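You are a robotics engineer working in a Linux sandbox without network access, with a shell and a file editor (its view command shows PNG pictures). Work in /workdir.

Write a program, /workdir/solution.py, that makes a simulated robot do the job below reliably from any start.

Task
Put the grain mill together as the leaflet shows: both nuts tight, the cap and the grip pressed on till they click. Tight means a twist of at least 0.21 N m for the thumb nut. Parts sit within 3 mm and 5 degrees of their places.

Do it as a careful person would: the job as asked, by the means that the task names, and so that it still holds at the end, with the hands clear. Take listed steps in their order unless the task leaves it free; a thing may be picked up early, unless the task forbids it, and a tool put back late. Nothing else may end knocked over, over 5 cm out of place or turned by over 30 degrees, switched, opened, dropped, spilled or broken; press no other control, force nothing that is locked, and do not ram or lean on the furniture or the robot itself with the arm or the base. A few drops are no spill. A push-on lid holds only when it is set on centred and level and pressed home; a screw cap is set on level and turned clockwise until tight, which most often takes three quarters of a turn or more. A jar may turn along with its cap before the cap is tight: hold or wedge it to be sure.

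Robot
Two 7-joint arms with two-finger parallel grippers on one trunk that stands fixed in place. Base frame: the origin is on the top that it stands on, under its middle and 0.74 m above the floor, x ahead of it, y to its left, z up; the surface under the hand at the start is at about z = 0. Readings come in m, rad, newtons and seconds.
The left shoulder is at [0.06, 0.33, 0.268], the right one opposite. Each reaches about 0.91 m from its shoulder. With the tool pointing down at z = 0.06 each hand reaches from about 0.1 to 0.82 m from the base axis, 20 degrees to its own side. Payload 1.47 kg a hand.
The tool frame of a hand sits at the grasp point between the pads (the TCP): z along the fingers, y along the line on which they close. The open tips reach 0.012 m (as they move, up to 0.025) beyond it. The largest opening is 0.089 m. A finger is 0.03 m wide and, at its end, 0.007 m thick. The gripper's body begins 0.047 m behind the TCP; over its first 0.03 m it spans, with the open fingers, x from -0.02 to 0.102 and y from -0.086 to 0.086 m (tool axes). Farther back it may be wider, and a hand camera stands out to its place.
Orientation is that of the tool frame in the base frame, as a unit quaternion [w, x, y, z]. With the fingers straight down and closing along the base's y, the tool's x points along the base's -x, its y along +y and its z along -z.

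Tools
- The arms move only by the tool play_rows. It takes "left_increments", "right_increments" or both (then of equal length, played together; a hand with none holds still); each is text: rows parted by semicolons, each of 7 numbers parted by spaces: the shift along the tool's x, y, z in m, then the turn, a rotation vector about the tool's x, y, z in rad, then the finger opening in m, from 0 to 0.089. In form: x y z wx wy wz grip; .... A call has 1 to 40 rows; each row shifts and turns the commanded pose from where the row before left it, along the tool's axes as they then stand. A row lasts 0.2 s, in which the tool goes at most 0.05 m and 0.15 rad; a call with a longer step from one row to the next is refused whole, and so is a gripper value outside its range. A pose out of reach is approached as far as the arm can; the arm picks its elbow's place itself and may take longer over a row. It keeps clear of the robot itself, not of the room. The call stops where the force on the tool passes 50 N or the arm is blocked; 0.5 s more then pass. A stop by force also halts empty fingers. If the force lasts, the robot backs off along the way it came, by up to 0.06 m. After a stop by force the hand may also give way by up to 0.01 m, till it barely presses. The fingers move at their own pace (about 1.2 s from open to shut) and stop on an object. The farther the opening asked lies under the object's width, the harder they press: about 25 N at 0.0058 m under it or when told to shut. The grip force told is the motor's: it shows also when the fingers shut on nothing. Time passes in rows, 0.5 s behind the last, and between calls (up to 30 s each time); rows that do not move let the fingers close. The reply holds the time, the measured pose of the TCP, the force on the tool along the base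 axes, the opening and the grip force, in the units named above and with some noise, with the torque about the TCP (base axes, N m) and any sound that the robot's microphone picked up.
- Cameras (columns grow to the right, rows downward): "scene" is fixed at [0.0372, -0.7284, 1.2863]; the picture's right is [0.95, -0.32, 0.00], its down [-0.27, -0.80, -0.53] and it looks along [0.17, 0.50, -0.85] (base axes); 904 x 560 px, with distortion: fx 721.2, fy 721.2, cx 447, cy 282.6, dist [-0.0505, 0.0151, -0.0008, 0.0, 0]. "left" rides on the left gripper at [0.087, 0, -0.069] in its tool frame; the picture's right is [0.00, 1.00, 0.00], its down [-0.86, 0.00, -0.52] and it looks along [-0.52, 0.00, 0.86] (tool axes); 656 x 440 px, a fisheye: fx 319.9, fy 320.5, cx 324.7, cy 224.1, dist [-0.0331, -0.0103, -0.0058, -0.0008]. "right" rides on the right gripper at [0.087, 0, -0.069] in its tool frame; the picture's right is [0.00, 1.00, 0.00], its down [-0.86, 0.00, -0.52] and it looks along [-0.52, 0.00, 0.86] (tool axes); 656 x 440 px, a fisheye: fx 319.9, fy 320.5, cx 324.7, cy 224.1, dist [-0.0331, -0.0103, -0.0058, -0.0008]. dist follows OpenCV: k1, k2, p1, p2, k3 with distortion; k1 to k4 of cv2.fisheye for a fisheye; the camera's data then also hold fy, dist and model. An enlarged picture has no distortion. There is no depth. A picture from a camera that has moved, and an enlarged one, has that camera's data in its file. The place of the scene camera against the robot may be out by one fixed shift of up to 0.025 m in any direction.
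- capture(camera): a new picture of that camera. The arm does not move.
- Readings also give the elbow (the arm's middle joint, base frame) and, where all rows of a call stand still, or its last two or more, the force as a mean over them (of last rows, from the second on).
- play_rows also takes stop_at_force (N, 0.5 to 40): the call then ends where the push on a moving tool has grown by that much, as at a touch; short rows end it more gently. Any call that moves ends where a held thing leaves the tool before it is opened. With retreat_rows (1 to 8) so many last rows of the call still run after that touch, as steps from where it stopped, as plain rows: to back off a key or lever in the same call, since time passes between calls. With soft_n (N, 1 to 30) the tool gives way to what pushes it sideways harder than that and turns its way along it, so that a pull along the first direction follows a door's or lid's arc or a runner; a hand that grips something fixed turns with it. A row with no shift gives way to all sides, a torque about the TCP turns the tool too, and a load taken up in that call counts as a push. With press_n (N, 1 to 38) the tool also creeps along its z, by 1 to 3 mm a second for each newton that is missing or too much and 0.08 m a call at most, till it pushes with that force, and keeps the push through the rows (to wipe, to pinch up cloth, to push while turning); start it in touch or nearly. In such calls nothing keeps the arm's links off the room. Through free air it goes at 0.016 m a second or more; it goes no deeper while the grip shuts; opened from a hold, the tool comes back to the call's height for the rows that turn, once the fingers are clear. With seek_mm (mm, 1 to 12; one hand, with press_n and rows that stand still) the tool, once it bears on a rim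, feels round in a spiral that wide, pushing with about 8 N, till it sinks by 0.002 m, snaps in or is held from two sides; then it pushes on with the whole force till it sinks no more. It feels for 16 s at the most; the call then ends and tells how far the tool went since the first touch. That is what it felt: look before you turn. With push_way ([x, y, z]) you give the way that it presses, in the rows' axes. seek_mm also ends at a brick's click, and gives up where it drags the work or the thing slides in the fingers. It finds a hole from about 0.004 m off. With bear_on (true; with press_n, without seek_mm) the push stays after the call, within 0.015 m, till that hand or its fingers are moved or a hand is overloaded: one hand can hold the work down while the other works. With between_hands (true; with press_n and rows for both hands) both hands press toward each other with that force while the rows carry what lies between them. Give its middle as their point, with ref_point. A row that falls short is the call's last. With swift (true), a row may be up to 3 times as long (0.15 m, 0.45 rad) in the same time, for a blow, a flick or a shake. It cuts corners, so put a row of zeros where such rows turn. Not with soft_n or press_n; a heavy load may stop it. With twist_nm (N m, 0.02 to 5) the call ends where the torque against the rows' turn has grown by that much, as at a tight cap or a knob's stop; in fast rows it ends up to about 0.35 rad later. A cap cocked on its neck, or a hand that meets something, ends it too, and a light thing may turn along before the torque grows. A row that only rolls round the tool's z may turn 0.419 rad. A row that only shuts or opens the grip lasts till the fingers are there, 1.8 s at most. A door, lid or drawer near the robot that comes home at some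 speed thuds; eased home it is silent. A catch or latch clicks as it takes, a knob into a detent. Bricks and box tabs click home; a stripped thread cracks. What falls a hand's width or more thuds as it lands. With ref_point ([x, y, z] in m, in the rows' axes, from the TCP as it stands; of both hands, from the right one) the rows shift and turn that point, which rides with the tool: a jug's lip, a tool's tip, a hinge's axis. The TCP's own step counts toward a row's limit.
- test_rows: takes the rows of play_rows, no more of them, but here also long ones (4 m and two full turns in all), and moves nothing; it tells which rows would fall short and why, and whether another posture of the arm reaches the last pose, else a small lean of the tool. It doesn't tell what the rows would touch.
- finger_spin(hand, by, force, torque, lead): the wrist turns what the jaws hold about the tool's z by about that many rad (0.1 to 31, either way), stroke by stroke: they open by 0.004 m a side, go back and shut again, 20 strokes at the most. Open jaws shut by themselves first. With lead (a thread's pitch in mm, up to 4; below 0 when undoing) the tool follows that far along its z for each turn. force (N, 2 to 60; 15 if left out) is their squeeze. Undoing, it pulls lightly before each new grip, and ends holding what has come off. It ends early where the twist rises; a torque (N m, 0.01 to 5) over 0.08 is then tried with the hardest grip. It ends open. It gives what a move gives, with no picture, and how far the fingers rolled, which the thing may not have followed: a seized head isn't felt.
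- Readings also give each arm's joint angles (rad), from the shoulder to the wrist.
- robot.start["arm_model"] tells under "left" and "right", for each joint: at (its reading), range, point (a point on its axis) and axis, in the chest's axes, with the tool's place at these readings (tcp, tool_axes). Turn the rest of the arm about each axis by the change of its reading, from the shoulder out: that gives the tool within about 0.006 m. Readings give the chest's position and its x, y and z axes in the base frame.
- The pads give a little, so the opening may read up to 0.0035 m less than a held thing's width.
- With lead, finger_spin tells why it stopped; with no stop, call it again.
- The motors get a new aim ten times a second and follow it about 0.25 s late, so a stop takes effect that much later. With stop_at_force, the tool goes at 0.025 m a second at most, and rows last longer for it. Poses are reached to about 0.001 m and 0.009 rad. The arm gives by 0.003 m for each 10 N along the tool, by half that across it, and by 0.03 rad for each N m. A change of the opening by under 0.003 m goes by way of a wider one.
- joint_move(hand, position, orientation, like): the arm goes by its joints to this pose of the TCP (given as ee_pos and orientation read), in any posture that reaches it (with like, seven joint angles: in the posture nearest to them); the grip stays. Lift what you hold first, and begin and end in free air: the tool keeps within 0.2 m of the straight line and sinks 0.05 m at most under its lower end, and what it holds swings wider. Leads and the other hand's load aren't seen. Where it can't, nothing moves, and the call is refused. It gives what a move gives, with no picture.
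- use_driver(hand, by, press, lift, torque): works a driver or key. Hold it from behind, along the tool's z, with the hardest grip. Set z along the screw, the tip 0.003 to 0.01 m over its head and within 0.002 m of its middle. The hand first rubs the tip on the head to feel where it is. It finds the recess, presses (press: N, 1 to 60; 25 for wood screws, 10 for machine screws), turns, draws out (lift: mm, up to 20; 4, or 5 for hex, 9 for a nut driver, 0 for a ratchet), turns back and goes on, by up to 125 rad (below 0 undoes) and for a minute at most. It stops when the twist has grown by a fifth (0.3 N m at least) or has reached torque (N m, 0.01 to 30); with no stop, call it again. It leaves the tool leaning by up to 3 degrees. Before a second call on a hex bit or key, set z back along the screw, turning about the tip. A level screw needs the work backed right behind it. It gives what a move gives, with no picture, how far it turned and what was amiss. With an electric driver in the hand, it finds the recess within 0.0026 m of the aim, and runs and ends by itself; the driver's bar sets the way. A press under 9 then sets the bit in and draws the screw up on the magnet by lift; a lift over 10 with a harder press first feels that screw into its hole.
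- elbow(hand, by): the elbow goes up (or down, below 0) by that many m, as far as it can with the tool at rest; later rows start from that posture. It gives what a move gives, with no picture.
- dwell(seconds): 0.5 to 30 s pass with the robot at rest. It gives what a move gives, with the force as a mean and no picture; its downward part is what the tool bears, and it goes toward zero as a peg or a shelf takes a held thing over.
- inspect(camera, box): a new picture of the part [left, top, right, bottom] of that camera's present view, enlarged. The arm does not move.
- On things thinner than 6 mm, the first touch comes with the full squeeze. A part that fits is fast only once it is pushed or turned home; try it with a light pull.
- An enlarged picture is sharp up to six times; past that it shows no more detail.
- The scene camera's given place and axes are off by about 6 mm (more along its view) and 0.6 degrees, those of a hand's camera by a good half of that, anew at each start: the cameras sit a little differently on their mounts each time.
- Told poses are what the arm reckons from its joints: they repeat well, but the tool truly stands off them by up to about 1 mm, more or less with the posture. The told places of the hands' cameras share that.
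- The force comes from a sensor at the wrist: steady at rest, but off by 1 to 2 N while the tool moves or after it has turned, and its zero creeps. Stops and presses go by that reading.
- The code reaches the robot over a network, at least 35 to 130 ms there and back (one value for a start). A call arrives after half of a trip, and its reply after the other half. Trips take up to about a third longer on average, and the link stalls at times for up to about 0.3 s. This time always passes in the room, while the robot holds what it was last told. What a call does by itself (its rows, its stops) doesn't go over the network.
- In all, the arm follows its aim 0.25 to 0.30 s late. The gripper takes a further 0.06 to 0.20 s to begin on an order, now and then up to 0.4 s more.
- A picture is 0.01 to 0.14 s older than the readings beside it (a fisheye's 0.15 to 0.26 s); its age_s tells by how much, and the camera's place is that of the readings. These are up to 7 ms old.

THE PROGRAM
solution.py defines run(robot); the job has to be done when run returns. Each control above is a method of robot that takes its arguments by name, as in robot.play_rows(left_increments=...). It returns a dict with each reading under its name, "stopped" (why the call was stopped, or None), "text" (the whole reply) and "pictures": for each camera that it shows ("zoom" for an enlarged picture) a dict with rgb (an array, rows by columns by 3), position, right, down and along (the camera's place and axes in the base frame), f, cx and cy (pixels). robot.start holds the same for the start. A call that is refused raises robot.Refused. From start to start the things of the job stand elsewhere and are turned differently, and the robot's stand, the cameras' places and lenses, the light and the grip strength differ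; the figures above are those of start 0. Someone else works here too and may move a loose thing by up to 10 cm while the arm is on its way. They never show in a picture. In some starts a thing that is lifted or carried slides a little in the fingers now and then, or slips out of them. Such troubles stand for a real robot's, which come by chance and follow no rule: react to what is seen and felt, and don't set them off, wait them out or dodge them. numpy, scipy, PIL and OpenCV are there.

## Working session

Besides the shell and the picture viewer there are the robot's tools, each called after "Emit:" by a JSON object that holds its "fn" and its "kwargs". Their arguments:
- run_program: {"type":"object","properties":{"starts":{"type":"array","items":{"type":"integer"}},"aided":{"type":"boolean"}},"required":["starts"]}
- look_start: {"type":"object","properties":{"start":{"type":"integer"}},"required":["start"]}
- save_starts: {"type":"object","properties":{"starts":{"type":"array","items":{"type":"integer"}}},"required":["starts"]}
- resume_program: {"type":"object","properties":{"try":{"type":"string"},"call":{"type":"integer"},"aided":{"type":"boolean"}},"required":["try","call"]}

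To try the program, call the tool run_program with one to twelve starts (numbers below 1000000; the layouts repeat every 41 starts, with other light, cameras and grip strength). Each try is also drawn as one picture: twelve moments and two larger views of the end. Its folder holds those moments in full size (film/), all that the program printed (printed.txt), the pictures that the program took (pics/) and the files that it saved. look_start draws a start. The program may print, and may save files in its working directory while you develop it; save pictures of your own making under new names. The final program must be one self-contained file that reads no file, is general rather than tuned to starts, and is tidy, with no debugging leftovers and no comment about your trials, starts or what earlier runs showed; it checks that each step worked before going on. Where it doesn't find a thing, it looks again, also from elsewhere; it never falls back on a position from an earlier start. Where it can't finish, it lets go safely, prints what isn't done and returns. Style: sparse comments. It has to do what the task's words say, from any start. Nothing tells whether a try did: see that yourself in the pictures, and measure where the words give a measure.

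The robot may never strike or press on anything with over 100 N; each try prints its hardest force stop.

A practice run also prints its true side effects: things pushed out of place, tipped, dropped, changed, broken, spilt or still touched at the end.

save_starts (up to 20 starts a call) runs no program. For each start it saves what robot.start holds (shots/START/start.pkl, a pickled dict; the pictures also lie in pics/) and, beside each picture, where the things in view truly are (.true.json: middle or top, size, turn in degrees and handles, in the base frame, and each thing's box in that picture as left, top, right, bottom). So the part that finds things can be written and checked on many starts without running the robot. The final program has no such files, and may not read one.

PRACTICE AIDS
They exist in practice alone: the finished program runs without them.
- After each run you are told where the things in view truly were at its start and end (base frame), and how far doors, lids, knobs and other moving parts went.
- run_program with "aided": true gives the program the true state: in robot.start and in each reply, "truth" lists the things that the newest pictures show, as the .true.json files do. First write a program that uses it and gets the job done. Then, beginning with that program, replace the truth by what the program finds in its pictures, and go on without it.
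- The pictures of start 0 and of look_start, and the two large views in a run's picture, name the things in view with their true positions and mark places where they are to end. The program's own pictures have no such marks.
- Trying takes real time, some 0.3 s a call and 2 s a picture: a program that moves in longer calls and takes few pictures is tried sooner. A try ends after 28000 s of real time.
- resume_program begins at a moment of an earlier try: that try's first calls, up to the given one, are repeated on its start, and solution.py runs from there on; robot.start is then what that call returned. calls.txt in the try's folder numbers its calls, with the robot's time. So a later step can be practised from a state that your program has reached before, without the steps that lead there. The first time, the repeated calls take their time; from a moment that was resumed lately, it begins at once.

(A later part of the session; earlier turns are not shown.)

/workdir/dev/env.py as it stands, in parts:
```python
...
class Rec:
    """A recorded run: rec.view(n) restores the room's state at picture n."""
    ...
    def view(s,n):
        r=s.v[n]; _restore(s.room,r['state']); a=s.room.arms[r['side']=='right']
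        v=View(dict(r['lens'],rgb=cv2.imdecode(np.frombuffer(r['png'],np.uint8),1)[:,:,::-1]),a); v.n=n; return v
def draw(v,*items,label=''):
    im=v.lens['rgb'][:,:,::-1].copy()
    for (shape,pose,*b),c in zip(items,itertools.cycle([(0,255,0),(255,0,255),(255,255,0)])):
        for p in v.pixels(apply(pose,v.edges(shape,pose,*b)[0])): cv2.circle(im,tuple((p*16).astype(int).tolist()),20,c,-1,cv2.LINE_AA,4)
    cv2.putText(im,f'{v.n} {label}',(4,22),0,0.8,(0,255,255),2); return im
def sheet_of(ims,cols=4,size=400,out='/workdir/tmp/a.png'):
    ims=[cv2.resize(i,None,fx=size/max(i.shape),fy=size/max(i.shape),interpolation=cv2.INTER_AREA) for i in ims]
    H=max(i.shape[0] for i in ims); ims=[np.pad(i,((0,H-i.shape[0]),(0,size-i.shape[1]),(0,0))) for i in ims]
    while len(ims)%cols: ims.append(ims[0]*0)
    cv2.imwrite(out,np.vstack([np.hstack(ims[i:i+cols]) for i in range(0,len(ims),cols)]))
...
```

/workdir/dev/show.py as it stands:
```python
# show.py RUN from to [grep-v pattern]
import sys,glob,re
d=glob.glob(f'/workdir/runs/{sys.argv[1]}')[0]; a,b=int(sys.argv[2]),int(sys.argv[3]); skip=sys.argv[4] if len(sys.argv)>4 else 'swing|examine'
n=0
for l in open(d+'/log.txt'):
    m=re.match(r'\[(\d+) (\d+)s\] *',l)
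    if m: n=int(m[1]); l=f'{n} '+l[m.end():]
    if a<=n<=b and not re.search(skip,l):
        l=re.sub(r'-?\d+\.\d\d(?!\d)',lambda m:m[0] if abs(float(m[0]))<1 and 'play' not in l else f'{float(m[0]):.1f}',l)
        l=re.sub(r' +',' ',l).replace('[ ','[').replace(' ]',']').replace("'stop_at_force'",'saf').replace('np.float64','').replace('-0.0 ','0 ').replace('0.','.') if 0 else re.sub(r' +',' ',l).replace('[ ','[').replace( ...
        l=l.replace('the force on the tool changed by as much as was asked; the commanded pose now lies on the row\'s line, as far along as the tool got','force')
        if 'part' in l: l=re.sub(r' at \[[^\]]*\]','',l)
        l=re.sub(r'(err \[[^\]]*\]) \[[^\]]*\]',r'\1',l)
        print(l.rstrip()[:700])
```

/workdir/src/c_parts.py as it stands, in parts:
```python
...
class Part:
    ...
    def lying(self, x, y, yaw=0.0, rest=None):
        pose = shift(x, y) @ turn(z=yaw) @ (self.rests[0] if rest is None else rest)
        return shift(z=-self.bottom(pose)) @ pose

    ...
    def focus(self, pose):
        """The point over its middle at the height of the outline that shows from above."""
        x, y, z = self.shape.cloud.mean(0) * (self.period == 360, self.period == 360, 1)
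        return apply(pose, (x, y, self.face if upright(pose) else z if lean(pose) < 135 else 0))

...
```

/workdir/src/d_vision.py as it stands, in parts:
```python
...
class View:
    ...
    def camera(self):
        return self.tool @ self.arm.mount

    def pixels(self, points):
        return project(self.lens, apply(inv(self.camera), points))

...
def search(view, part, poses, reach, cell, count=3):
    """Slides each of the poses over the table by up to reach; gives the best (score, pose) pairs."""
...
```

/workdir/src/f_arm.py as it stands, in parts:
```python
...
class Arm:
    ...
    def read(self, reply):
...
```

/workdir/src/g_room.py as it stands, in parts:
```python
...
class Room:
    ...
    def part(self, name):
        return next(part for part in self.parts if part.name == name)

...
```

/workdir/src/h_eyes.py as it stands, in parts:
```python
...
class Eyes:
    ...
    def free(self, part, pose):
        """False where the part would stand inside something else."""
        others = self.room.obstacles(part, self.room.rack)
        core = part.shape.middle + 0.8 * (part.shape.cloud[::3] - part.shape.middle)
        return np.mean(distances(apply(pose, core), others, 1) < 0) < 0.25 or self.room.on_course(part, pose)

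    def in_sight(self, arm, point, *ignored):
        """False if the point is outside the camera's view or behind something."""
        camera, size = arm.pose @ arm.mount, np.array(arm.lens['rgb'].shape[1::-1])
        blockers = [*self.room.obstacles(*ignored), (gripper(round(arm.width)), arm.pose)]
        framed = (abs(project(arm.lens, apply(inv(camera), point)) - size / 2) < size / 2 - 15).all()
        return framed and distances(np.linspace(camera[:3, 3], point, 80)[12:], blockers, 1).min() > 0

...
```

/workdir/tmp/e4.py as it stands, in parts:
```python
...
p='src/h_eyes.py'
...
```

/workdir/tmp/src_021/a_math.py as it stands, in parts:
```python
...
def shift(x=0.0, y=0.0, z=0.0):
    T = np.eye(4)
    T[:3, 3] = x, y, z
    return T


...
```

```bash
cd /workdir; cat src/h_eyes.py
```

```text
# ---------------------------------------------------------------- finding things

RACK_PLACES = {'spindle': [shift(-85, 0, 10)], 'pillar': [shift(0, 0, 8), shift(75, 0, 8)],
               'bridge bar': [shift(0, 60, 20)]}
LIKELY, SURE = 0.35, 0.58  # scores of a fit: the share of a part's edges that the picture shows


def promising(part, score):
    """Whether a fit is worth a closer look. A part that leans on something fits badly at first."""
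    return score > (0.2 if part.strayed and part.vivid else LIKELY)


class Eyes:
    """Finds and measures things with the hand cameras."""

    def __init__(self, room):
        self.room, self.maybes = room, []

    def find_mill(self):
        room, mill = self.room, self.room.mill
        views = [View(arm.lens, arm) for arm in room.arms]
        for x, arm in itertools.product((330, 230, 430, None), room.arms):
            guesses = [search(view, mill, [mill.lying(300, 0, yaw) for yaw in range(-98, -81, 4)], 250, 2.5, 1)[0]
                       for view in views]
            score, guess = best_of(guesses)
            if score > 0.5:
                mill.pose = best_of([fit([view], mill.shape, guess, (9, 9, 0, 0, 0, 2), 3) for view in views])[1]
                return self.find_surroundings(views)
            if x:
                room.travel(cheapest(room.stances(arm, [[hand_at((x, 130 * arm.sign, 400))]])))
                views.append(arm.capture())
        raise Trouble('the base of the mill was not found')

    def find_surroundings(self, views):
        """The two walls show as dark lines at the table's edge, the leaflet by its white margin."""
        room, origin = self.room, self.room.mill.pose[:3, 3]
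        for axis, (out, along) in enumerate(itertools.permutations(np.eye(3)[:2])):
            line = np.arange(50, 400, 15)[:, None] * along
            offsets = origin + np.arange(330, 750, 4)[:, None] * out
            foot = contrast(views, np.vstack([line + 25 * out, line - 25 * out]), np.vstack([line, line]), offsets)[1]
            room.corner[axis] = foot[axis] - 15
            room.fixtures.append((Shape().box((0, 500), both(1500), (0, 1500)),
                                  shift(*room.corner[axis] * out) @ turn(z=90 * axis)))
        margins = [Shape().frame((-grow, 305 + grow), both(214 + grow), 0, 12).points for grow in (-4, 7)]
        offsets = origin + corners(np.arange(120, 290, 5), np.arange(-420, -40, 5), (0,))
        stands = [turn(z=yaw) @ turn(y=-59) for yaw in range(-12, 13, 3)]
        _, foot, stand = best_of([(*contrast(views, *(apply(stand, m) for m in margins), offsets), stand)
                                  for stand in stands])
        room.fixtures.append((Shape().box((0, 315), both(224), (-150, 5)), shift(*foot) @ stand))

    def calibrate(self, arm):
        """Finds how the camera sits on the hand, from views of the mill's base from four sides."""
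        room, mill = self.room, self.room.mill
        deck, views = apply(mill.pose, (0, 0, DECK)), []
        for yaw, tilt in ((45, 0), (135, 0), (225, 0), (315, 0), (0, 32)):
            hands = [(hand_at(deck, yaw + more, tilt), abs(more) / 15) for more in range(-45, 46, 15)]
            legs = [[hand @ shift(z=-back) for back in (230, 170)] for hand, _ in hands]
            costs = [cost + room.crowding(leg, OPEN, room.obstacles()) for leg, (_, cost) in zip(legs, hands)]
            with contextlib.suppress(Trouble):
                stance = cheapest(room.stances(arm, legs, costs))
                views.append(room.go(stance).zoom(deck + (0, 0, 30), 130))
                if yaw in (135, 315):
                    arm.move(stance.leg[1])
                    views.append(arm.zoom(deck + (0, 0, 30), 130))
        self.align(arm, views)

    def align(self, arm, views):
        mill, seen = self.room.mill, []
        level = mill.lying(*mill.pose[:2, 3], heading(mill.pose))
        for view in views:
            guess = search(view, mill, [mill.pose @ turn(z=a) for a in (-1.5, 0, 1.5)], 25, 1.2, 1)[0][1]
            score, pose = fit([view], mill.shape, guess, (5, 5, 4, 1, 1, 2), 2)
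            if score > 0.4:
                seen.append((view, inv(view.camera) @ pose))
        marks = corners(both(60), both(40), (DECK, 150))
        spread = (5, 5, 9, 0.6, 0.6, 0.6, 9, 9, 0.3, 0.03, 0.03, 2)

        def misses(v):
            gaps = [apply(view.tool @ MOUNT @ twist(v[:6]) @ local, marks) - apply(level @ twist(v[6:]), marks)
                    for view, local in seen]
            return np.r_[np.ravel(gaps), v / spread]

        def model(v):
            mount, base = MOUNT @ twist(rough[:6] + v[:6]), level @ twist(rough[6:] + v[6:12])
            return [inv(view.tool @ twist(w) @ mount) @ base for view, w in zip(views, v[12:].reshape(-1, 6))]

        if len(seen) < 4:
            raise Trouble(f'the {arm.side} camera could not be calibrated')
        rough = least_squares(misses, np.zeros(12), loss='soft_l1').x
        arm.mount = MOUNT @ twist(rough[:6])
        sights = [(view, *view.edges(mill.shape, level @ twist(rough[6:]))) for view in views]
        play = [np.repeat((0.15, 0.03), 3) * (1 if lean(view.tool) > 170 else 3) for view in views]
        values = rough + adjust(sights, model, np.r_[spread, np.ravel(play)], narrowing(1))[0][:12]
        arm.mount, mill.pose = MOUNT @ twist(values[:6]), level @ twist(values[6:])
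        arm.base = mill.pose

    def look_at(self, point, distance=300.0, side=None):
        """Brings a hand over the point, the camera toward side if one is asked for."""
        room, obstacles, stances = self.room, self.room.obstacles(), []
        legs, costs = [], []
        for yaw, tilt in itertools.product(range(0, 360, 30), (0, -15, -35, 15)):
            hand = hand_at(point, yaw, tilt) @ shift(z=-distance)
            ray = np.linspace(apply(hand, MOUNT[:3, 3]), point, 20)[:-4]
            cost = room.crowding([hand], OPEN, obstacles) + abs(tilt + 5) / 15
            cost += 5 * (distances(ray, obstacles, 9).min() < 8) + (0 if side is None else abs(wrap(yaw - side)) / 30)
            legs.append([hand])
            costs.append(cost)
        for arm in room.arms:
            stances += [s for s in room.stances(arm, legs, costs) if s.cost < np.inf]
        for stance in sorted(stances, key=lambda s: s.cost + 0.4 * norm(s.q - s.arm.q))[:3]:
            with contextlib.suppress(Trouble):
                return room.go(stance)
        raise Trouble('no hand can look there')

    def judge(self, views, part, guess, width=1.0, propped=False):
        """Fits a loose part that lies flat or is propped up by something. Gives a score and its pose."""
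        tip = 1.0 if part.name in RACK_PLACES else 0.1
        spread = (3, 3, 3, 3, 3, 9) if propped else (3, 3, 0.4, tip, tip, 9)
        pivot = guess if lean(guess) < 5 else shift(*part.focus(guess))
        play = 0.4 * (len(views) > 1)
        score, pose = fit(views, part.shape, guess, spread, width, pivot, self.room.obstacles(part), play)
        for weight, (colour, points) in [(0.6, (part.hue(pose), part.probes))] + [(0.5, part.mark)] * bool(part.mark):
            score *= 1 - weight + weight * max(view.colour_match(colour, apply(pose, points)) for view in views)
        return score, pose

    def examine(self, view, part, guess):
        """The best pose of the part near the guess, in any heading."""
        cell = float(np.clip(part.shape.radius / 45, 0.4, 1.2))
        poses = [guess, *(pose for _, pose in search(view, part, part.spins(guess, 4 * cell), 10, cell))]
        poses += [pose @ turn(z=180) for pose in poses if part.period == 360 and lean(pose) < 5]
        return best_of([self.judge([view], part, pose, 2.5 * cell) for pose in poses])

    def grounded(self, view, part, pose, point):
        """Shifts the pose to where the part is seen at point and lies on what is under it."""
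        middle, ray = apply(pose, part.shape.middle), view.camera[:3, 3] - point
        height = self.room.floor(point) + middle[2] - part.bottom(pose)
        return shift(*point + ray * (height - point[2]) / ray[2] - middle) @ pose

    def readings(self, view, part, guess):
        """Fits near the guess; for a part that has strayed, in each of the ways in which it can lie."""
        rests = part.rests if part.strayed and part.shape.radius < 60 else ()
        guesses = [guess, *(self.grounded(view, part, rest, apply(guess, part.shape.middle)) for rest in rests)]
        return [self.examine(view, part, pose) for pose in guesses]

    def likeliest(self, views, part, results):
        """A fit counts for more if it rests on more edges."""
        def evidence(result):
            return (result[0] - LIKELY) * sum(len(view.edges(part.shape, result[1])[0]) for view in views) ** 0.5
        return max(results, key=evidence)

    def identify(self, arm, part, guess):
        view = self.close_up(arm, part, guess, 18)
        return self.likeliest([view], part, self.readings(view, part, guess))

    def triangulate(self, views, part, pose):
        """Fits a pose from the first view to all of them, at any height and slope if it does not lie flat."""
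        middle = apply(pose, part.shape.middle)
        flat = self.grounded(views[0], part, part.flat(pose), middle)
        results = [self.judge(views, part, start, 1.5) for start in (flat, pose)]
        crowded = distances(apply(flat, part.shape.cloud), self.room.obstacles(part), 15).min() < 12
        if crowded and best_of(results)[0] < SURE + 0.1:
            score, propped = self.prop(views, part, pose)
            results.append((score - 0.05, propped))
        return best_of(results)

    def prop(self, views, part, pose):
        """Fits a part that leans on something: from guesses at many heights and slopes, then round the best."""
        middle, centre = apply(pose, part.shape.middle), shift(*part.shape.middle)
        size, ray = part.shape.high - part.shape.low, unit(views[0].camera[:3, 3] - middle)
        axle = unit(np.cross(ray, pose[:3, np.argmax(size)]))
        starts = [shift(*middle + far * ray) @ turn(*pitch * axle) @ shift(*-middle) @ pose
                  for far in range(-8, 37, 4) for pitch in range(-20, 21, 5)]
        starts, results = starts + (carve(views, part, pose) if part.vivid else []), [(0.0, pose)]
        for _ in range(6):
            results += [self.judge(views, part, start, 2, True) for start in starts
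                        if -6 < part.bottom(start) < self.room.floor(middle) + 28
                        and min(abs(lean(start) - lean(rest)) for rest in part.rests) < 60]
            steps = self.room.random.normal(0, (2, 2, 3, *14 * (size / size.max()) ** 0.8), (16, 6))
            starts = [best_of(results)[1] @ centre @ twist(step) @ inv(centre) for step in steps]
        return best_of(results)

    def verify(self, part, guess):
        """Looks from close by, and from three sides if the part has strayed. Gives a score and its pose."""
        distance = 200 + part.shape.radius / 2
        arm = self.look_at(apply(guess, part.shape.middle), distance)
        views = [self.close_up(arm, part, guess, 18)]
        results, side = self.readings(views[0], part, guess), heading(arm.pose @ DOWN)
        score, pose = self.likeliest(views, part, results)
        if not part.strayed or not promising(part, score):
            return score, pose
        for further in (120, 240):
            arm = self.look_at(apply(pose, part.shape.middle), distance, side + further)
            views.append(self.close_up(arm, part, pose, 25))
        results = [self.triangulate(views, part, pose) for score, pose in results if promising(part, score)]
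        return self.likeliest(views, part, results)

    def free(self, part, pose):
        """False where the part would stand inside something else."""
        others = self.room.obstacles(part, self.room.rack)
        core = part.shape.middle + 0.8 * (part.shape.cloud[::3] - part.shape.middle)
        return np.mean(distances(apply(pose, core), others, 1) < 0) < 0.25 or self.room.on_course(part, pose)

    def in_sight(self, arm, point, *ignored):
        """False if the point is outside the camera's view or behind something."""
        camera, size = arm.pose @ arm.mount, np.array(arm.lens['rgb'].shape[1::-1])
        blockers = [*self.room.obstacles(*ignored), (gripper(round(arm.width)), arm.pose)]
        framed = (abs(project(arm.lens, apply(inv(camera), point)) - size / 2) < size / 2 - 15).all()
        return framed and distances(np.linspace(camera[:3, 3], point, 80)[12:], blockers, 1).min() > 0

    def slid(self, view, part, score, guess):
        """The best fit of a lying rod along the line of the guess, either way round."""
        starts = [guess @ shift(z=along) for along in range(-30, 31, 10)]
        starts += [spun(start, part.focus(start), 180) for start in starts]
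        fitness, pose = best_of([self.judge([view], part, start, 3) for start in starts])
        return (score + fitness) / 2, pose

    def hints(self, view, part, centre, reach):
        """Scores and poses of what looks like the part from afar."""
        room, hints = self.room, []
        cell = float(np.clip(part.shape.radius / 25, 1.4, 1.8 if part.strayed else 2.5))
        for rest, level in itertools.product(part.rests, (0, DECK)) if part.strayed else [(part.rests[0], 0)]:
            rod, found = part.hue(rest) == 'steel', []
            poses = part.spins(shift(z=level) @ part.lying(*centre[:2], rest=rest), (2 if rod else 3.5) * cell)
            for score, pose in search(view, part, poses, reach, cell, 14 if rod else 3):
                step = room.floor(part.focus(pose)) - level if part.strayed else 0
                pose = shift(z=step) @ pose
                if abs(step) < 10 and self.free(part, pose) and self.in_sight(view.arm, part.focus(pose), room.rack):
                    found.append(self.slid(view, part, score, pose) if rod else (score, pose))
            hints += sorted(found, key=lambda hint: -hint[0])[:5]
        if part.strayed and part is next(other for other in room.parts if not other.fitted):
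            hints += [(0.5, room.seat(part) @ shift(z=height)) for height in {0, *part.gates}]
        return hints + [(0.6, part.last)] * (part.last is not None)

    def scan(self, arm, centre, reach, wanted):
        """Searches round centre for those of the wanted things that have no pose."""
        view, doubts, known = arm.capture(), [], len(self.maybes)
        hints = [(score, part, pose) for part in wanted if part.pose is None
                 for score, pose in self.hints(view, part, centre, reach) if score > 0.45]
        for _, part, guess in sorted(hints, key=lambda hint: -hint[0]):
            if part.pose is None and self.free(part, guess) and self.in_sight(arm, part.focus(guess), self.room.rack):
                score, pose = self.identify(arm, part, guess)
                if score > SURE and not part.strayed and self.free(part, pose):
                    self.settle(part, pose)
                elif promising(part, score):
                    doubts.append((score, part, pose))
        for _, part, guess in sorted(doubts, key=lambda doubt: -doubt[0])[:len(wanted) + 4]:
            checked = any(other is part and norm(part.focus(pose) - part.focus(guess)) < 12
                          for _, other, pose in self.maybes[known:])
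            if part.pose is None and self.free(part, guess) and not checked:
                with contextlib.suppress(Trouble):
                    score, pose = self.verify(part, guess)
                    self.maybes.append((score, part, pose))
                    self.accept(SURE if part.strayed else SURE - 0.11)

    def accept(self, least):
        for score, part, pose in sorted(self.maybes, key=lambda maybe: -maybe[0]):
            if score > least and part.pose is None and self.free(part, pose):
                self.settle(part, pose)

    def settle(self, thing, pose):
        thing.pose = shift(z=max(0, -thing.bottom(pose))) @ pose
        if thing is self.room.rack:
            for name, places in RACK_PLACES.items():
                for part, place in zip((p for p in self.room.parts if p.name == name), places):
                    part.pose = part.pose if part.fitted else pose @ place

    def survey(self, wanted, first=()):
        """Looks over the table, spot by spot and then again from other sides, till all wanted things are found."""
        x, y = self.room.mill.pose[:2, 3]
        spots = [(x + dx, y + dy) for dx, dy in ((20, -280), (-170, -160), (170, -40), (-170, 130), (10, 330),
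                                                 (210, 250), (-180, 430), (-150, -450), (140, -450), (240, 450))]
        self.maybes = []
        for side, distance in ((None, 340), (180, 280), (90, 280), (0, 280)):
            for spot in (*first, *spots):
                if all(part.pose is not None for part in wanted):
                    return
                with contextlib.suppress(Trouble):
                    self.scan(self.look_at((*spot[:2], 0), distance, side), spot, 190, wanted)
            self.accept(SURE - 0.07)

    def explore(self):
        room = self.room
        self.find_mill()
        for arm in room.arms:
            self.calibrate(arm)
        self.survey([room.rack, *(part for part in room.parts if part.name not in RACK_PLACES)])

    def review(self, spot):
        """Checks the loose parts round the spot, and searches for all that are missing."""
        room = self.room
        arm = self.look_at((*spot[:2], 0))
        for part in room.loose():
            if norm(part.pose[:2, 3] - spot[:2]) < 190 and self.in_sight(arm, part.focus(part.pose), part):
                try:
                    self.track(arm, part, SURE if part.strayed else LIKELY)
                except Lost:
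                    part.lose()
        missing = [part for part in room.parts if part.pose is None]
        places = [part.last[:3, 3] for part in missing if part.last is not None]
        self.survey(missing, [spot, *(place for place in places if norm((place - spot)[:2]) > 80)])

    def close_up(self, arm, part, pose, margin=10.0):
        return arm.zoom(apply(pose, part.shape.middle), 1.1 * part.shape.radius + margin)

    def track(self, arm, part, least=LIKELY):
        """Measures a loose part anew, as it may have been moved."""
        view = self.close_up(arm, part, part.pose, 15)
        results = [self.judge([view], part, part.pose, 1.5)]
        if results[0][0] < SURE + 0.1:
            results += [self.judge([view], part, shift(*way) @ part.pose, 1.5) for way in ring(2.5, 0, n=6)]
            results.append(self.examine(view, part, part.pose))
        score, pose = best_of(results)
        if score < least:
            raise Lost('it is no longer where it was')
        self.settle(part, part.nearest(pose, part.pose))

    def sight_load(self, arm, wide=True):
        """Measures how the part sits in the fingers: it may have slid down or swung round the pads."""
        part = arm.load
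        view, pads = self.close_up(arm, part, arm.pose @ arm.hold), arm.pose @ shift(z=12)
        step = min(4.0, np.degrees(2.5 / norm(apply(arm.hold, part.shape.hull), axis=1).max()))

        def attempt(slide, swing, roll=0):
            start = pads @ shift(*slide) @ turn(roll, swing) @ shift(z=-12) @ arm.hold
            score, pose = fit([view], part.shape, start, (0.7, 0.3, 0.7, 0.3, 1.5, 1.0), 1.2, pads)
            return score - 0.03 * slide.any() - 0.015 * min(2, abs(swing) / step), pose

        drops, swings = np.arange(0, 10, 3)[:, None] * -arm.pose[2, :3], np.arange(-2, 3) * step
        score, pose = best_of(itertools.starmap(attempt, itertools.product(drops, swings)))
        if wide and score < SURE:
            moves = [*itertools.product(corners(range(-15, 16, 3), (0,), range(0, 25, 3)), 2 * swings),
                     *itertools.product(drops, np.arange(-24, 25, 1.5 * step)),
                     *itertools.product(drops, swings, (-8, -4, 4, 8))]
            better, moved = best_of(itertools.starmap(attempt, moves))
            score, pose = best_of([(score, pose), (better - 0.05, moved)])
        if score > LIKELY:
            arm.hold = inv(arm.pose) @ pose
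        return score

    def sight_mill(self, arm, views):
        """Measures where the mill, with all that is on it, stands by this arm's present reckoning."""
        room, mill = self.room, self.room.mill
        score, pose = fit(views, mill.shape, arm.base, (0.7, 0.7, 0.5, 0.05, 0.05, 0.2), 1.2,
                          arm.base @ shift(z=DECK), room.obstacles(mill))
        change = (pose if score > LIKELY + 0.05 else arm.base) @ inv(mill.pose)
        for thing in room.assembly():
            thing.pose = change @ thing.pose
        return score

    def sight_fitted(self, part, views, spread=(0.5, 0.5, 1.5, 1.5, 1.5, 3)):
        spread = np.multiply(spread, (1, 1, 1, 1, 1, bool(part.period)))
        tilts = [np.eye(4)] + [turn(*way) for way in ring(1.1, 0, n=6) if part.name == 'spindle']
        score, pose = best_of([fit(views, part.shape, part.pose @ tilt, spread, 1.2, part.pose,
                                   self.room.obstacles(part)) for tilt in tilts])
        if score > LIKELY:
            part.pose = pose
        return score
```

```bash
cd /workdir; python dev/show.py 023_start44 100 175 'joint_move|inspect|judge' | cut -c1-200
```

```text
100 examine meal drawer (375.0 541.2 0.00 h60.0 l0.0) 0.67 (376.2 540.2 0.38 h60.6 l0.1)
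100 track meal drawer (376.2 540.2 0.38 h60.6 l0.1) TRUE off [1. -1. -0.] tilt 0
101 play left 7 {} True at [396.6 485.2 81.1] err [0.1 -0.3 -0.3] F [-0.6 -0.2 -0.9] w 16.3
102 examine meal drawer (376.2 540.2 0.38 h60.6 l0.1) 0.68 (375.8 540.9 -0.16 h60.9 l0.1)
102 track meal drawer (375.8 541.1 0.07 h60.8 l0.1) TRUE off [0. -0. -1.] tilt 0
103 play left 12 {saf: 6} True at [380. 495.9 40.5] err [0.3 0.2 0.2] F [0. -0.2 0.2] w 16.3
104 play left 1 {} True at [380. 496.1 40.7] err [0.3 0.4 0.4] F [0.1 0. 0.2] w 4.9
105 play left 13 {} True err [0.4 -0.4 0.6] F [0.1 -0.1 -0.6] w 4.9 part [-446.3 182.7 260.4] [-0.1 0.2 150.1]
106 swing left True [279. 176. 318.] q [1.0 -0.54 -0.07 2.3 -0.39 1.7 -0.8] dq 0.04
107 swing left True [57. 135. 278.] q [2.4 -0.93 -0.17 2.6 -0.47 1.7 -0.89] dq 0.08
109 sight_mill 0.90 [-0.76 0.18 0.19] [-0.01 0.05 -0.03]
110 sight_load 0.71 [-0.14 -0.24 -0.29] [-0.18 -0.34 0.6] w 4.9
111 play left 5 {} True err [0.1 0.1 0.1] F [0.8 2.8 -0.2] w 4.9 part [-12.3 -128.5 83.2] [0.2 0.1 0.1]
112 sight_load 0.67 [-0.22 -0.47 -0.28] [-0.09 0.69 1.6] w 4.9
113 play left 12 {saf: 6} True err [0.7 0.1 -0.1] F [0.3 0. -0.7] w 4.9 part [-12. -128.2 27.8] [-0.0 0.0 -0.2]
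114 play left 8 {saf: 10} True err [0.8 0.4 -0.2] F [0. 0. -0.6] w 4.9 part [-3.5 -125.7 8.6] [0.2 0.2 -2.9]
115 . play_rows {saf: 6} stopped in row 3 (left hand): force
115 play left 18 {saf: 6} False err [-51.0 4.7 -0.1] F [-1.3 0.3 -0.7] w 4.9 part [-3.4 -125.6 8.6] [0.1 0.2 -2.9]
116 play left 1 {saf: 10} True err [0.4 0.9 -0.0] F [0.1 -0.1 -0.6] w 4.9 part [-4.0 -126.1 7.6] [0.2 0.2 -2.9]
117 . play_rows {saf: 6} stopped in row 3 (left hand): force
117 play left 18 {saf: 6} False err [-50.9 4.8 0.4] F [0. 0.4 -0.6] w 4.9 part [-3.7 -125.1 7.9] [-0. 0.1 -2.2]
118 play left 1 {saf: 10} True err [0.5 0.8 -0.4] F [0. -0.1 -0.8] w 4.9 part [-4.2 -125.8 9.5] [0. 0.1 -2.3]
119 . play_rows {saf: 6} stopped in row 3 (left hand): force
119 play left 18 {saf: 6} False err [-50.7 4.3 0.5] F [-1. 0.6 -1.] w 4.9 part [-3.2 -125.0 10.3] [-0.1 0.1 -2.3]
120 play left 1 {saf: 10} True err [-0.0 0.2 0.3] F [-0.3 -0.5 -0.6] w 4.9 part [-1.7 -126.3 9.0] [0. 0.0 -2.4]
121 . play_rows {saf: 6} stopped in row 3 (left hand): force
121 play left 18 {saf: 6} False err [-50.6 4.9 -0.0] F [-0.9 0.5 -0.6] w 4.9 part [-1.9 -125.0 8.6] [-0.1 0.2 -2.4]
122 play left 1 {saf: 10} True err [-0.0 0.3 0.1] F [0.4 0.1 0.4] w 4.9 part [-1.9 -125.8 7.8] [0.2 -0.1 -1.8]
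123 . play_rows {saf: 6} stopped in row 3 (left hand): force
123 play left 18 {saf: 6} False err [-50.7 4.5 0.7] F [-0.3 -0.1 -0.9] w 4.9 part [-1.8 -124.5 8.3] [-0. -0.0 -1.7]
124 play left 1 {saf: 10} True err [0.7 1. -0.0] F [-0.1 0.1 -0.9] w 4.9 part [-2.8 -125.1 10.0] [-0. -0.0 -1.7]
125 . play_rows {saf: 6} stopped in row 3 (left hand): force
125 play left 18 {saf: 6} False err [-50.5 4.4 -0.4] F [-1.3 0.7 -0.9] w 4.9 part [-1.7 -124.4 9.5] [-0.1 -0.0 -1.7]
126 play left 2 {saf: 10} True err [-0.2 0.5 -0.5] F [-0.1 -0.1 -0.8] w 4.9 part [-5.8 -126.1 8.2] [-0. 0.0 -1.8]
127 . play_rows {saf: 6} stopped in row 3 (left hand): force
127 play left 18 {saf: 6} False err [-50.4 3.9 -0.0] F [-0.7 0.2 -0.9] w 4.9 part [-5.1 -124.1 8.5] [-0.4 0.1 -1.1]
128 play left 1 {saf: 10} True err [0.1 0.2 0.4] F [0.1 -0.2 0.2] w 4.9 part [-5.8 -125.4 8.0] [-0.0 0. -1.2]
129 . play_rows {saf: 6} stopped in row 3 (left hand): force
129 play left 18 {saf: 6} False err [-50.7 4.1 0.7] F [-0.9 -0.3 -0.3] w 4.9 part [-5.5 -123.9 8.1] [-0.1 0.1 -0.6]
130 play left 1 {saf: 10} True err [0.2 0.3 -0.1] F [0.1 -0.1 -0.7] w 4.9 part [-6.0 -125.4 9.7] [-0.1 0.1 -1.2]
131 . play_rows {saf: 6} stopped in row 3 (left hand): force
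131 play left 18 {saf: 6} False err [-50.7 3.9 -0.2] F [-0.5 0.1 -0.6] w 4.9 part [-5.1 -123.8 9.8] [-0.0 -0.1 -0.6]
131 TROUBLE meal drawer Trouble('it does not go into the slot') ['fit_drawer', 'slide_in']
132 play left 2 {} True err [0.4 -0.3 -0.9] F [-0.7 -0.7 -4.4] w 5.3 part [-13.1 -127.4 26.3] [-0.6 0.6 2.1]
133 play left 5 {} True err [0.1 0.3 -0.6] F [-0.4 0. -0.9] w 5.3 part [-13.1 -128.3 81.7] [-1.1 0.4 1.5]
134 play left 13 {} True err [-0.7 0.2 -0.7] F [-0.2 0.2 -1.1] w 4.9 part [-12.4 -125.5 236.3] [-0.7 0.8 1.2]
135 swing left True [287. 178. 314.] q [0.95 -0.51 -0.03 2.3 -0.36 1.7 -0.81] dq 0.03
136 swing left True [396. 486. 300.] q [-0.27 -0.12 0.02 2.0 -0.29 1.6 -0.72] dq 0.02
138 sight_load 0.79 [-4.4 -0.42 0.69] [0.18 14.9 0.45] w 4.9
139 play left 6 {} True err [-0.0 0.1 0.1] F [-1.1 -3.1 -1.4] w 4.9 part [-444.1 189.4 66.3] [-5.1 -19.7 149.4]
140 . play_rows {saf: 4} stopped in row 22 (left hand): force
140 play left 23 {saf: 4} False err [0.9 0.2 5.2] F [-0.2 -0.4 0.7] w 4.9 part [-456.5 166.9 1.7] [-0.0 0.4 151.0]
141 play left 1 {} True at [383.2 493.1 40.3] err [0.3 -0.4 0.1] F [0.2 -0.2 -0.3] w 16.7
142 play left 5 {} True at [408.3 479.5 74.4] err [0.1 -0.1 -0.3] F [-0.1 -0.2 -0.4] w 16.7
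143 play left 2 {} True at [396. 486.7 110.5] err [-0.3 0.2 -0.6] F [0. 0.1 0.] w 16.7
144 play left 8 {} True at [396.3 486.6 300.1] err [-0.0 0.1 -0.2] F [0.3 0.1 0.] w 16.7
145 play left 1 {} True at [396.4 486.5 299.9] err [0.1 0.1 -0.4] F [0.1 0.3 0.] w 88.9
145 ===== meal drawer
145 PLAN meal drawer ('left', 4, 25, 7, 19, -29, 180)
146 swing left True [396. 486. 300.] q [0.02 -0.12 -0.24 2.0 -0.31 1.6 2.5] dq 0.02
148 examine meal drawer (375.8 541.1 0.00 h60.8 l0.0) 0.66 (375.4 541.4 0.34 h61.0 l0.0)
148 track meal drawer (375.4 541.4 0.34 h61.0 l0.0) TRUE off [-0. -1. -1.] tilt 0
149 play left 7 {} True at [395.8 486. 80.5] err [-0.3 -0.7 -0.8] F [0.9 2.4 0.7] w 16.3
150 track meal drawer (374.9 541.5 0.33 h61.0 l0.0) TRUE off [-1. -1. -1.] tilt 0
151 play left 12 {saf: 6} True at [378.8 495.7 40.4] err [-0.1 -0.3 -0.1] F [0.2 0.1 -0.2] w 16.3
152 play left 1 {} True at [378.8 495.7 40.5] err [-0.1 -0.3 -0.0] F [-0.1 0.4 0.] w 5.3
153 play left 13 {} True err [-0.1 -0.8 0.1] F [-0.6 -0.1 -1.] w 4.9 part [-446.4 182.5 259.3] [-0.1 -0.1 151.2]
154 swing left True [279. 173. 311.] q [1.3 -0.54 -0.27 2.3 -0.42 1.7 2.4] dq 0.05
155 swing left True [57. 136. 279.] q [2.4 -0.94 -0.18 2.6 -0.48 1.8 2.2] dq 0.07
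157 sight_mill 0.87 [0.25 0.06 0.33] [0. 0.05 -0.17]
158 sight_load 0.85 [0.25 -0.17 -0.29] [-0.08 -0.28 0.53] w 4.9
159 play left 5 {} True err [0.2 0.5 0.5] F [-0.1 -1.6 0.1] w 4.9 part [-12.3 -128.8 83.5] [-0.2 -0.1 -0.3]
160 sight_load 0.89 [0.47 -0.06 -0.35] [-0.08 -0.37 0.39] w 4.9
161 play left 12 {saf: 6} True err [0.2 -0.2 0.3] F [-0.1 0.1 -0.7] w 4.9 part [-11.8 -128.6 28.2] [-0.3 -0.1 0.]
162 play left 8 {saf: 10} True err [0.1 -0.1 0.2] F [0.3 0. -0.7] w 4.9 part [-3.1 -126.5 8.9] [0.1 0.2 -3.0]
163 play left 18 {saf: 6} True err [-0.4 -0.4 0.4] F [-0.2 -0.2 -0.8] w 4.9 part [0.4 -72.8 9.4] [0.3 -0.1 0.]
164 play left 1 {} True at [108.7 122.8 49.4] err [-0.5 -0.4 0.4] F [-0.1 -0.1 0.] w 16.7
165 play left 5 {} True at [89.3 123.8 90.] err [-0.6 0.6 0.3] F [0.2 0.1 -0.2] w 16.7
166 play left 3 {} True at [52.5 135.8 123.7] err [-0.9 0.3 0.3] F [0.2 -0.2 -0.5] w 16.7
167 play left 7 {} True at [56. 136.8 280.] err [-0.6 0.8 1.4] F [0.1 0.1 -0.1] w 16.7
168 swing left True [73. 43. 275.] q [1.4 -0.67 0.08 2.5 0.05 1.3 -0.1] dq 0.04
170 play left 6 {} True at [34.5 86.3 92.1] err [1.4 0.5 -0.8] F [-0.4 0.2 -0.9] w 0.0
171 play left 8 {saf: 6} True at [33.4 85.6 57.2] err [0.3 -0.2 -0.7] F [0.3 -0.1 0.2] w 0.0
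172 play left 1 {} True at [33.4 85.6 57.3] err [0.3 -0.2 -0.6] F [0.2 -0.3 0.1] w 0.0
173 . play_rows {saf: 8} stopped in row 22 (left hand): force
173 play left 34 {saf: 8} False at [107.8 85.4 57.4] err [-15.3 0.0 -0.5] F [-1.3 -0.2 0.] w 0.0
174 play left 1 {} True at [107.8 85.4 57.4] err [0.1 -0.1 -0.5] F [-1. -0.1 0.1] w 0.0
175 play left 6 {} True at [99.9 85.8 102.5] err [0.1 0.3 -0.4] F [0. 0.1 -0.2] w 0.0
```

```bash
cd /workdir; python dev/show.py 023_start60 146 258 'joint_move|inspect|judge|examine|triang' | cut -c1-130 | head -120
```

```text
147 track bearing bush (483.7 0.93 0.00 h144.6 l0.0) TRUE off [-1. 1. -0.] tilt 0
148 play left 7 {} True at [483.8 1.2 82.8] err [0.0 0.3 -0.3] F [-0.2 -0.1 -0.4] w 33.7
149 TROUBLE bearing bush Lost('it is no longer where it was') ['fetch', 'pick', 'take', 'track']
150 play left 1 {} True at [483.9 1.1 83.3] err [0.1 0.2 0.2] F [-0.1 -0.2 0.] w 45.5
151 play left 9 {} True at [482.1 -2.5 298.2] err [-0.1 -0.3 0.1] F [0.2 0. -0.3] w 45.5
152 play left 1 {} True at [482.3 -2.6 298.5] err [0.1 -0.4 0.4] F [0.1 0.2 -0.2] w 88.7
153 swing left True [484. 1. 300.] q [0.65 0.2 0.01 1.6 -0.01 1.4 0.14] dq 0.01
154 LOSE bearing bush
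155 track thumb nut (418.9 -2.1 0.79 h1.2 l0.0) TRUE off [-0. 1. -0.] tilt 0
156 track crank (439.3 102.0 3.0 h39.5 l14.0) TRUE off [-1. 0. -0.] tilt 14
157 swing left True [484. 1. 340.] q [0.65 0.21 0.02 1.5 -0.01 1.5 0.14] dq 0.02
159 identify bearing bush 0.03 (492.6 -5.6 7.5 h159.4 l76.0)
160 identify bearing bush 0.14 (340.0 -110.9 69.5 h-165.8 l76.0)
161 identify bearing bush 0.15 (339.8 -110.9 69.5 h-170.3 l76.0)
162 identify bearing bush 0.14 (313.8 -112.7 72.7 h15.8 l90.0)
163 identify bearing bush 0.13 (317.7 -112.2 72.7 h11.9 l90.0)
164 identify bearing bush 0.14 (339.7 -110.9 69.6 h-171.4 l76.0)
165 identify bearing bush 0.16 (371.2 -9.1 72.8 h-88.2 l90.0)
166 swing left True [353. 298. 360.] q [-0.08 -0.41 0.26 2.0 -0.09 1.8 0.28] dq 0.01
167 swing left True [270. 325. 459.] q [0.02 -0.76 0. 2.0 0. 1.9 0.02] dq 0.01
168 swing right True [328. -393. 340.] q [-0.21 -0.7 -0.01 2.3 -0.01 1.5 -0.75] dq 0.02
170 identify bearing bush 0.12 (377.8 -202.9 72.7 h0.6 l90.0)
171 identify bearing bush 0.12 (372.0 -202.0 69.5 h-174.8 l76.0)
172 identify bearing bush 0.12 (256.6 -222.8 72.8 h-131.9 l90.0)
173 identify bearing bush 0.14 (293.1 -201.4 69.5 h-172.2 l76.0)
174 identify bearing bush 0.18 (334.4 -114.9 72.8 h160.0 l90.0)
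175 identify bearing bush 0.17 (303.1 -117.2 72.8 h-162.2 l90.0)
176 swing right True [214. -229. 328.] q [0.55 -0.78 0.01 2.4 0.02 1.8 0.04] dq 0.02
178 swing right True [478. -153. 340.] q [0.42 -0.08 -0.01 1.8 -0.01 1.4 -0.12] dq 0.02
180 identify bearing bush 0.18 (366.4 -47.5 69.5 h89.6 l76.0)
181 identify bearing bush 0.14 (366.2 -47.5 69.5 h89.5 l76.0)
182 identify bearing bush 0.12 (385.6 -64.1 69.5 h-167.7 l76.0)
183 identify bearing bush 0.17 (385.6 -65.0 69.5 h-167.2 l76.0)
184 identify bearing bush 0.19 (342.2 -112.5 72.8 h-178.5 l90.0)
185 identify bearing bush 0.26 (282.5 -65.6 72.8 h74.9 l90.0)
186 identify bearing bush 0.01 (463.5 -13.4 10.7 h-158.8 l90.0)
187 identify bearing bush 0.09 (305.5 -89.4 69.5 h166.8 l76.0)
188 identify bearing bush 0.12 (341.6 -109.7 72.8 h-172.9 l90.0)
189 identify bearing bush 0.25 (291.2 -43.0 72.8 h-105.3 l90.0)
190 identify bearing bush 0.11 (339.4 -114.2 69.5 h-169.9 l76.0)
191 identify bearing bush 0.11 (305.0 -88.3 69.5 h171.2 l76.0)
192 identify bearing bush 0.25 (290.8 -42.9 72.8 h-105.6 l90.0)
193 identify bearing bush 0.11 (339.1 -112.5 69.5 h-179.2 l76.0)
194 identify bearing bush 0.11 (315.9 -115.2 69.5 h-171.1 l76.0)
195 swing right True [138. 17. 340.] q [1.3 -0.42 0.04 2.1 0.01 1.4 -0.23] dq 0.04
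197 identify bearing bush 0.02 (484.5 -9.0 7.5 h55.4 l76.0)
198 identify bearing bush 0.11 (323.0 -121.8 72.7 h-41.0 l90.0)
199 identify bearing bush 0.12 (321.5 -123.6 72.8 h133.7 l90.0)
200 swing right True [392. -248. 369.] q [0.22 -0.45 0.02 2.1 0.01 1.5 -0.56] dq 0.01
201 swing right True [270. -580. 398.] q [-0.88 -0.48 0. 2.0 0. 1.6 -0.88] dq 0.0
202 swing left True [318. 217. 340.] q [-0.03 -0.71 0.29 2.3 0.19 1.5 0.19] dq 0.01
204 identify bearing bush 0.14 (334.2 -109.8 69.5 h-177.0 l76.0)
205 identify bearing bush 0.17 (309.6 -102.2 72.8 h73.9 l90.0)
206 swing left True [518. 137. 340.] q [0.31 0.06 0.09 1.6 -0.01 1.4 -0.12] dq 0.09
208 identify bearing bush 0.03 (495.8 9.3 7.5 h-179.2 l76.0)
209 identify bearing bush 0.13 (364.7 -13.0 72.7 h-57.4 l90.0)
210 identify bearing bush 0.17 (325.3 -100.0 84.9 h-180.0 l180.0)
211 identify bearing bush 0.17 (315.4 -106.9 72.8 h-144.8 l90.0)
212 identify bearing bush 0.09 (387.1 -24.5 69.5 h-174.6 l76.0)
213 identify bearing bush 0.08 (387.0 -51.9 69.5 h-175.2 l76.0)
214 identify bearing bush 0.08 (387.0 -48.4 69.5 h-173.9 l76.0)
215 swing left True [291. 248. 353.] q [0.04 -0.45 0.14 2.1 0.14 1.9 -0.07] dq 0.01
216 swing left True [270. 325. 459.] q [0.02 -0.76 -0. 2.0 0. 1.9 0.02] dq 0.0
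217 swing right True [471. -221. 340.] q [0.07 -0.3 0.01 2.1 0.35 1.2 -1.2] dq 0.02
218 swing right True [225. 148. 279.] q [1.1 -0.12 0. 2.2 0.7 0.88 -1.4] dq 0.01
220 swing right True [443. -216. 292.] q [0.16 -0.29 -0.01 2.2 0.26 1.2 -1.1] dq 0.02
221 swing right True [246. -563. 328.] q [-0.72 -0.46 -0.02 2.2 -0.19 1.6 -0.73] dq 0.03
223 identify bearing bush 0.25 (305.6 -123.5 72.8 h-174.9 l90.0)
224 swing right True [448. -563. 340.] q [-0.6 -0.09 0.05 1.8 0. 1.4 -0.54] dq 0.06
226 identify bearing bush 0.03 (490.9 8.8 10.7 h-173.7 l90.0)
227 identify bearing bush 0.20 (338.1 -121.3 69.6 h159.7 l76.0)
228 identify bearing bush 0.18 (307.2 -124.6 72.7 h-154.0 l90.0)
229 swing right True [270. -580. 398.] q [-0.87 -0.48 0. 2.0 -0. 1.6 -0.87] dq 0.0
230 swing left True [460. 337. 328.] q [-0.39 -0.51 0.3 2.3 0.19 1.1 -0.17] dq 0.0
232 identify bearing bush 0.02 (492.6 -11.3 10.7 h163.3 l90.0)
233 identify bearing bush 0.16 (338.8 -102.0 72.7 h-167.4 l90.0)
234 identify bearing bush 0.11 (312.7 -104.9 69.5 h-110.1 l76.0)
235 swing left True [484. 1. 280.] q [0.61 0.2 0.05 1.6 -0.01 1.3 0.67] dq 0.05
237 identify bearing bush 0.03 (486.9 -7.8 7.5 h-174.7 l76.0)
238 identify bearing bush 0.14 (342.1 -105.6 69.5 h179.1 l76.0)
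239 identify bearing bush 0.12 (342.0 -103.8 69.5 h174.2 l76.0)
240 identify bearing bush 0.51 (462.6 -68.5 -0.09 h-1.6 l0.0)
241 identify bearing bush 0.12 (323.1 -89.5 69.5 h-81.1 l76.0)
242 identify bearing bush 0.16 (317.3 -110.0 72.8 h23.7 l90.0)
243 identify bearing bush 0.12 (365.9 -39.7 72.7 h88.8 l90.0)
244 identify bearing bush 0.11 (370.1 -42.2 72.7 h91.2 l90.0)
245 identify bearing bush 0.12 (324.3 -90.3 69.5 h-85.7 l76.0)
246 identify bearing bush 0.51 (462.5 -68.5 -0.07 h1.8 l0.0)
247 identify bearing bush 0.51 (462.6 -68.5 -0.11 h-1.6 l0.0)
248 identify bearing bush 0.09 (388.8 -58.1 69.5 h-177.0 l76.0)
249 swing left True [416. -42. 212.] q [0.68 0. 0.15 2.2 -0.12 0.73 0.38] dq 0.15
251 swing left True [333. 254. 191.] q [0.18 -0.28 0.15 2.4 -0.06 1.4 0.3] dq 0.0
252 swing left True [270. 325. 459.] q [0.02 -0.76 0. 2.0 0. 1.9 0.03] dq 0.0
253 swing right True [463. -68. 219.] q [0.4 0.05 0.17 2.0 -0.01 1.1 -0.99] dq 0.18
255 swing right True [270. -580. 398.] q [-0.87 -0.48 -0. 2.0 -0. 1.6 -0.87] dq 0.0
256 swing left True [477. 194. 341.] q [0.01 -0.03 0.28 1.7 0.04 1.6 -0.78] dq 0.04
257 swing left True [463. -68. 219.] q [0.75 0.33 0.03 1.6 -0.01 1.2 -1.8] dq 0.03
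258 VERIFY bearing bush 0.90 (462.9 -68.6 0.33 h-5.1 l0.0) TRUE off [-0. 0. -0.] tilt 0
258 ===== bearing bush
258 PLAN bearing bush ('right', 22, 0, 1, 9, -140, -165)
```

```bash
cd /workdir; cat > tmp/u9.py <<'E'
exec(open('/workdir/dev/env.py').read())
r=Rec('023_start60'); ims=[]
for n in (158,179,207,236,240):
    v=r.view(n); room=r.room; part=room.parts[1]; P=shift(462.9,-68.6)
    print(n,r.eyes.free(part,P),r.eyes.in_sight(v.arm,part.focus(P),room.rack),room.fixtures[-1][1][:3,3],v.camera[:3,3])
    if n!=240:
        cen=v.tool[:3,3]
        print([(round(s,2),p[:2,3].round()) for s,p in search(v,part,[part.lying(*cen[:2])],190,1.4,6)])
    im=draw(v,(part.shape,P)) if n==240 else v.lens['rgb'][:,:,::-1].copy()
    if n!=240:
        c=v.pixels(P[None,:3,3])[0].astype(int); im=im[max(0,c[1]-60):c[1]+60,max(0,c[0]-60):c[0]+60]
    ims.append(im)
sheet_of(ims,5,280)
E
python tmp/u9.py
```

```text
158 True True [ 520.81 -358.06    0.  ] [556.76 -44.48 407.48]
[(0.44, array([464., -68.])), (0.35, array([444., 109.])), (0.35, array([424.,  -2.])), (0.27, array([357., 161.])), (0.27, array([ 295., -104.])), (0.26, array([ 295., -139.]))]
179 True True [ 520.81 -358.06    0.  ] [ 550.88 -112.26  405.31]
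[(0.51, array([344., -50.])), (0.51, array([294., -61.])), (0.5, array([293., -96.])), (0.49, array([ 293., -134.])), (0.49, array([344., -22.])), (0.48, array([423.,  -1.]))]
207 True True [ 520.81 -358.06    0.  ] [590.25  90.9  406.68]
[(0.38, array([424.,   1.])), (0.38, array([444., 107.])), (0.33, array([341., -40.])), (0.33, array([358., 166.])), (0.3, array([386., 302.])), (0.25, array([476., -52.]))]
236 True True [ 520.81 -358.06    0.  ] [569.1   -0.82 347.96]
[(0.46, array([463., -68.])), (0.35, array([443., 108.])), (0.35, array([423.,  -1.])), (0.32, array([359., 162.])), (0.31, array([324.,  -6.])), (0.3, array([339., -30.]))]
240 True True [ 520.81 -358.06    0.  ] [569.1   -0.82 347.96]
```

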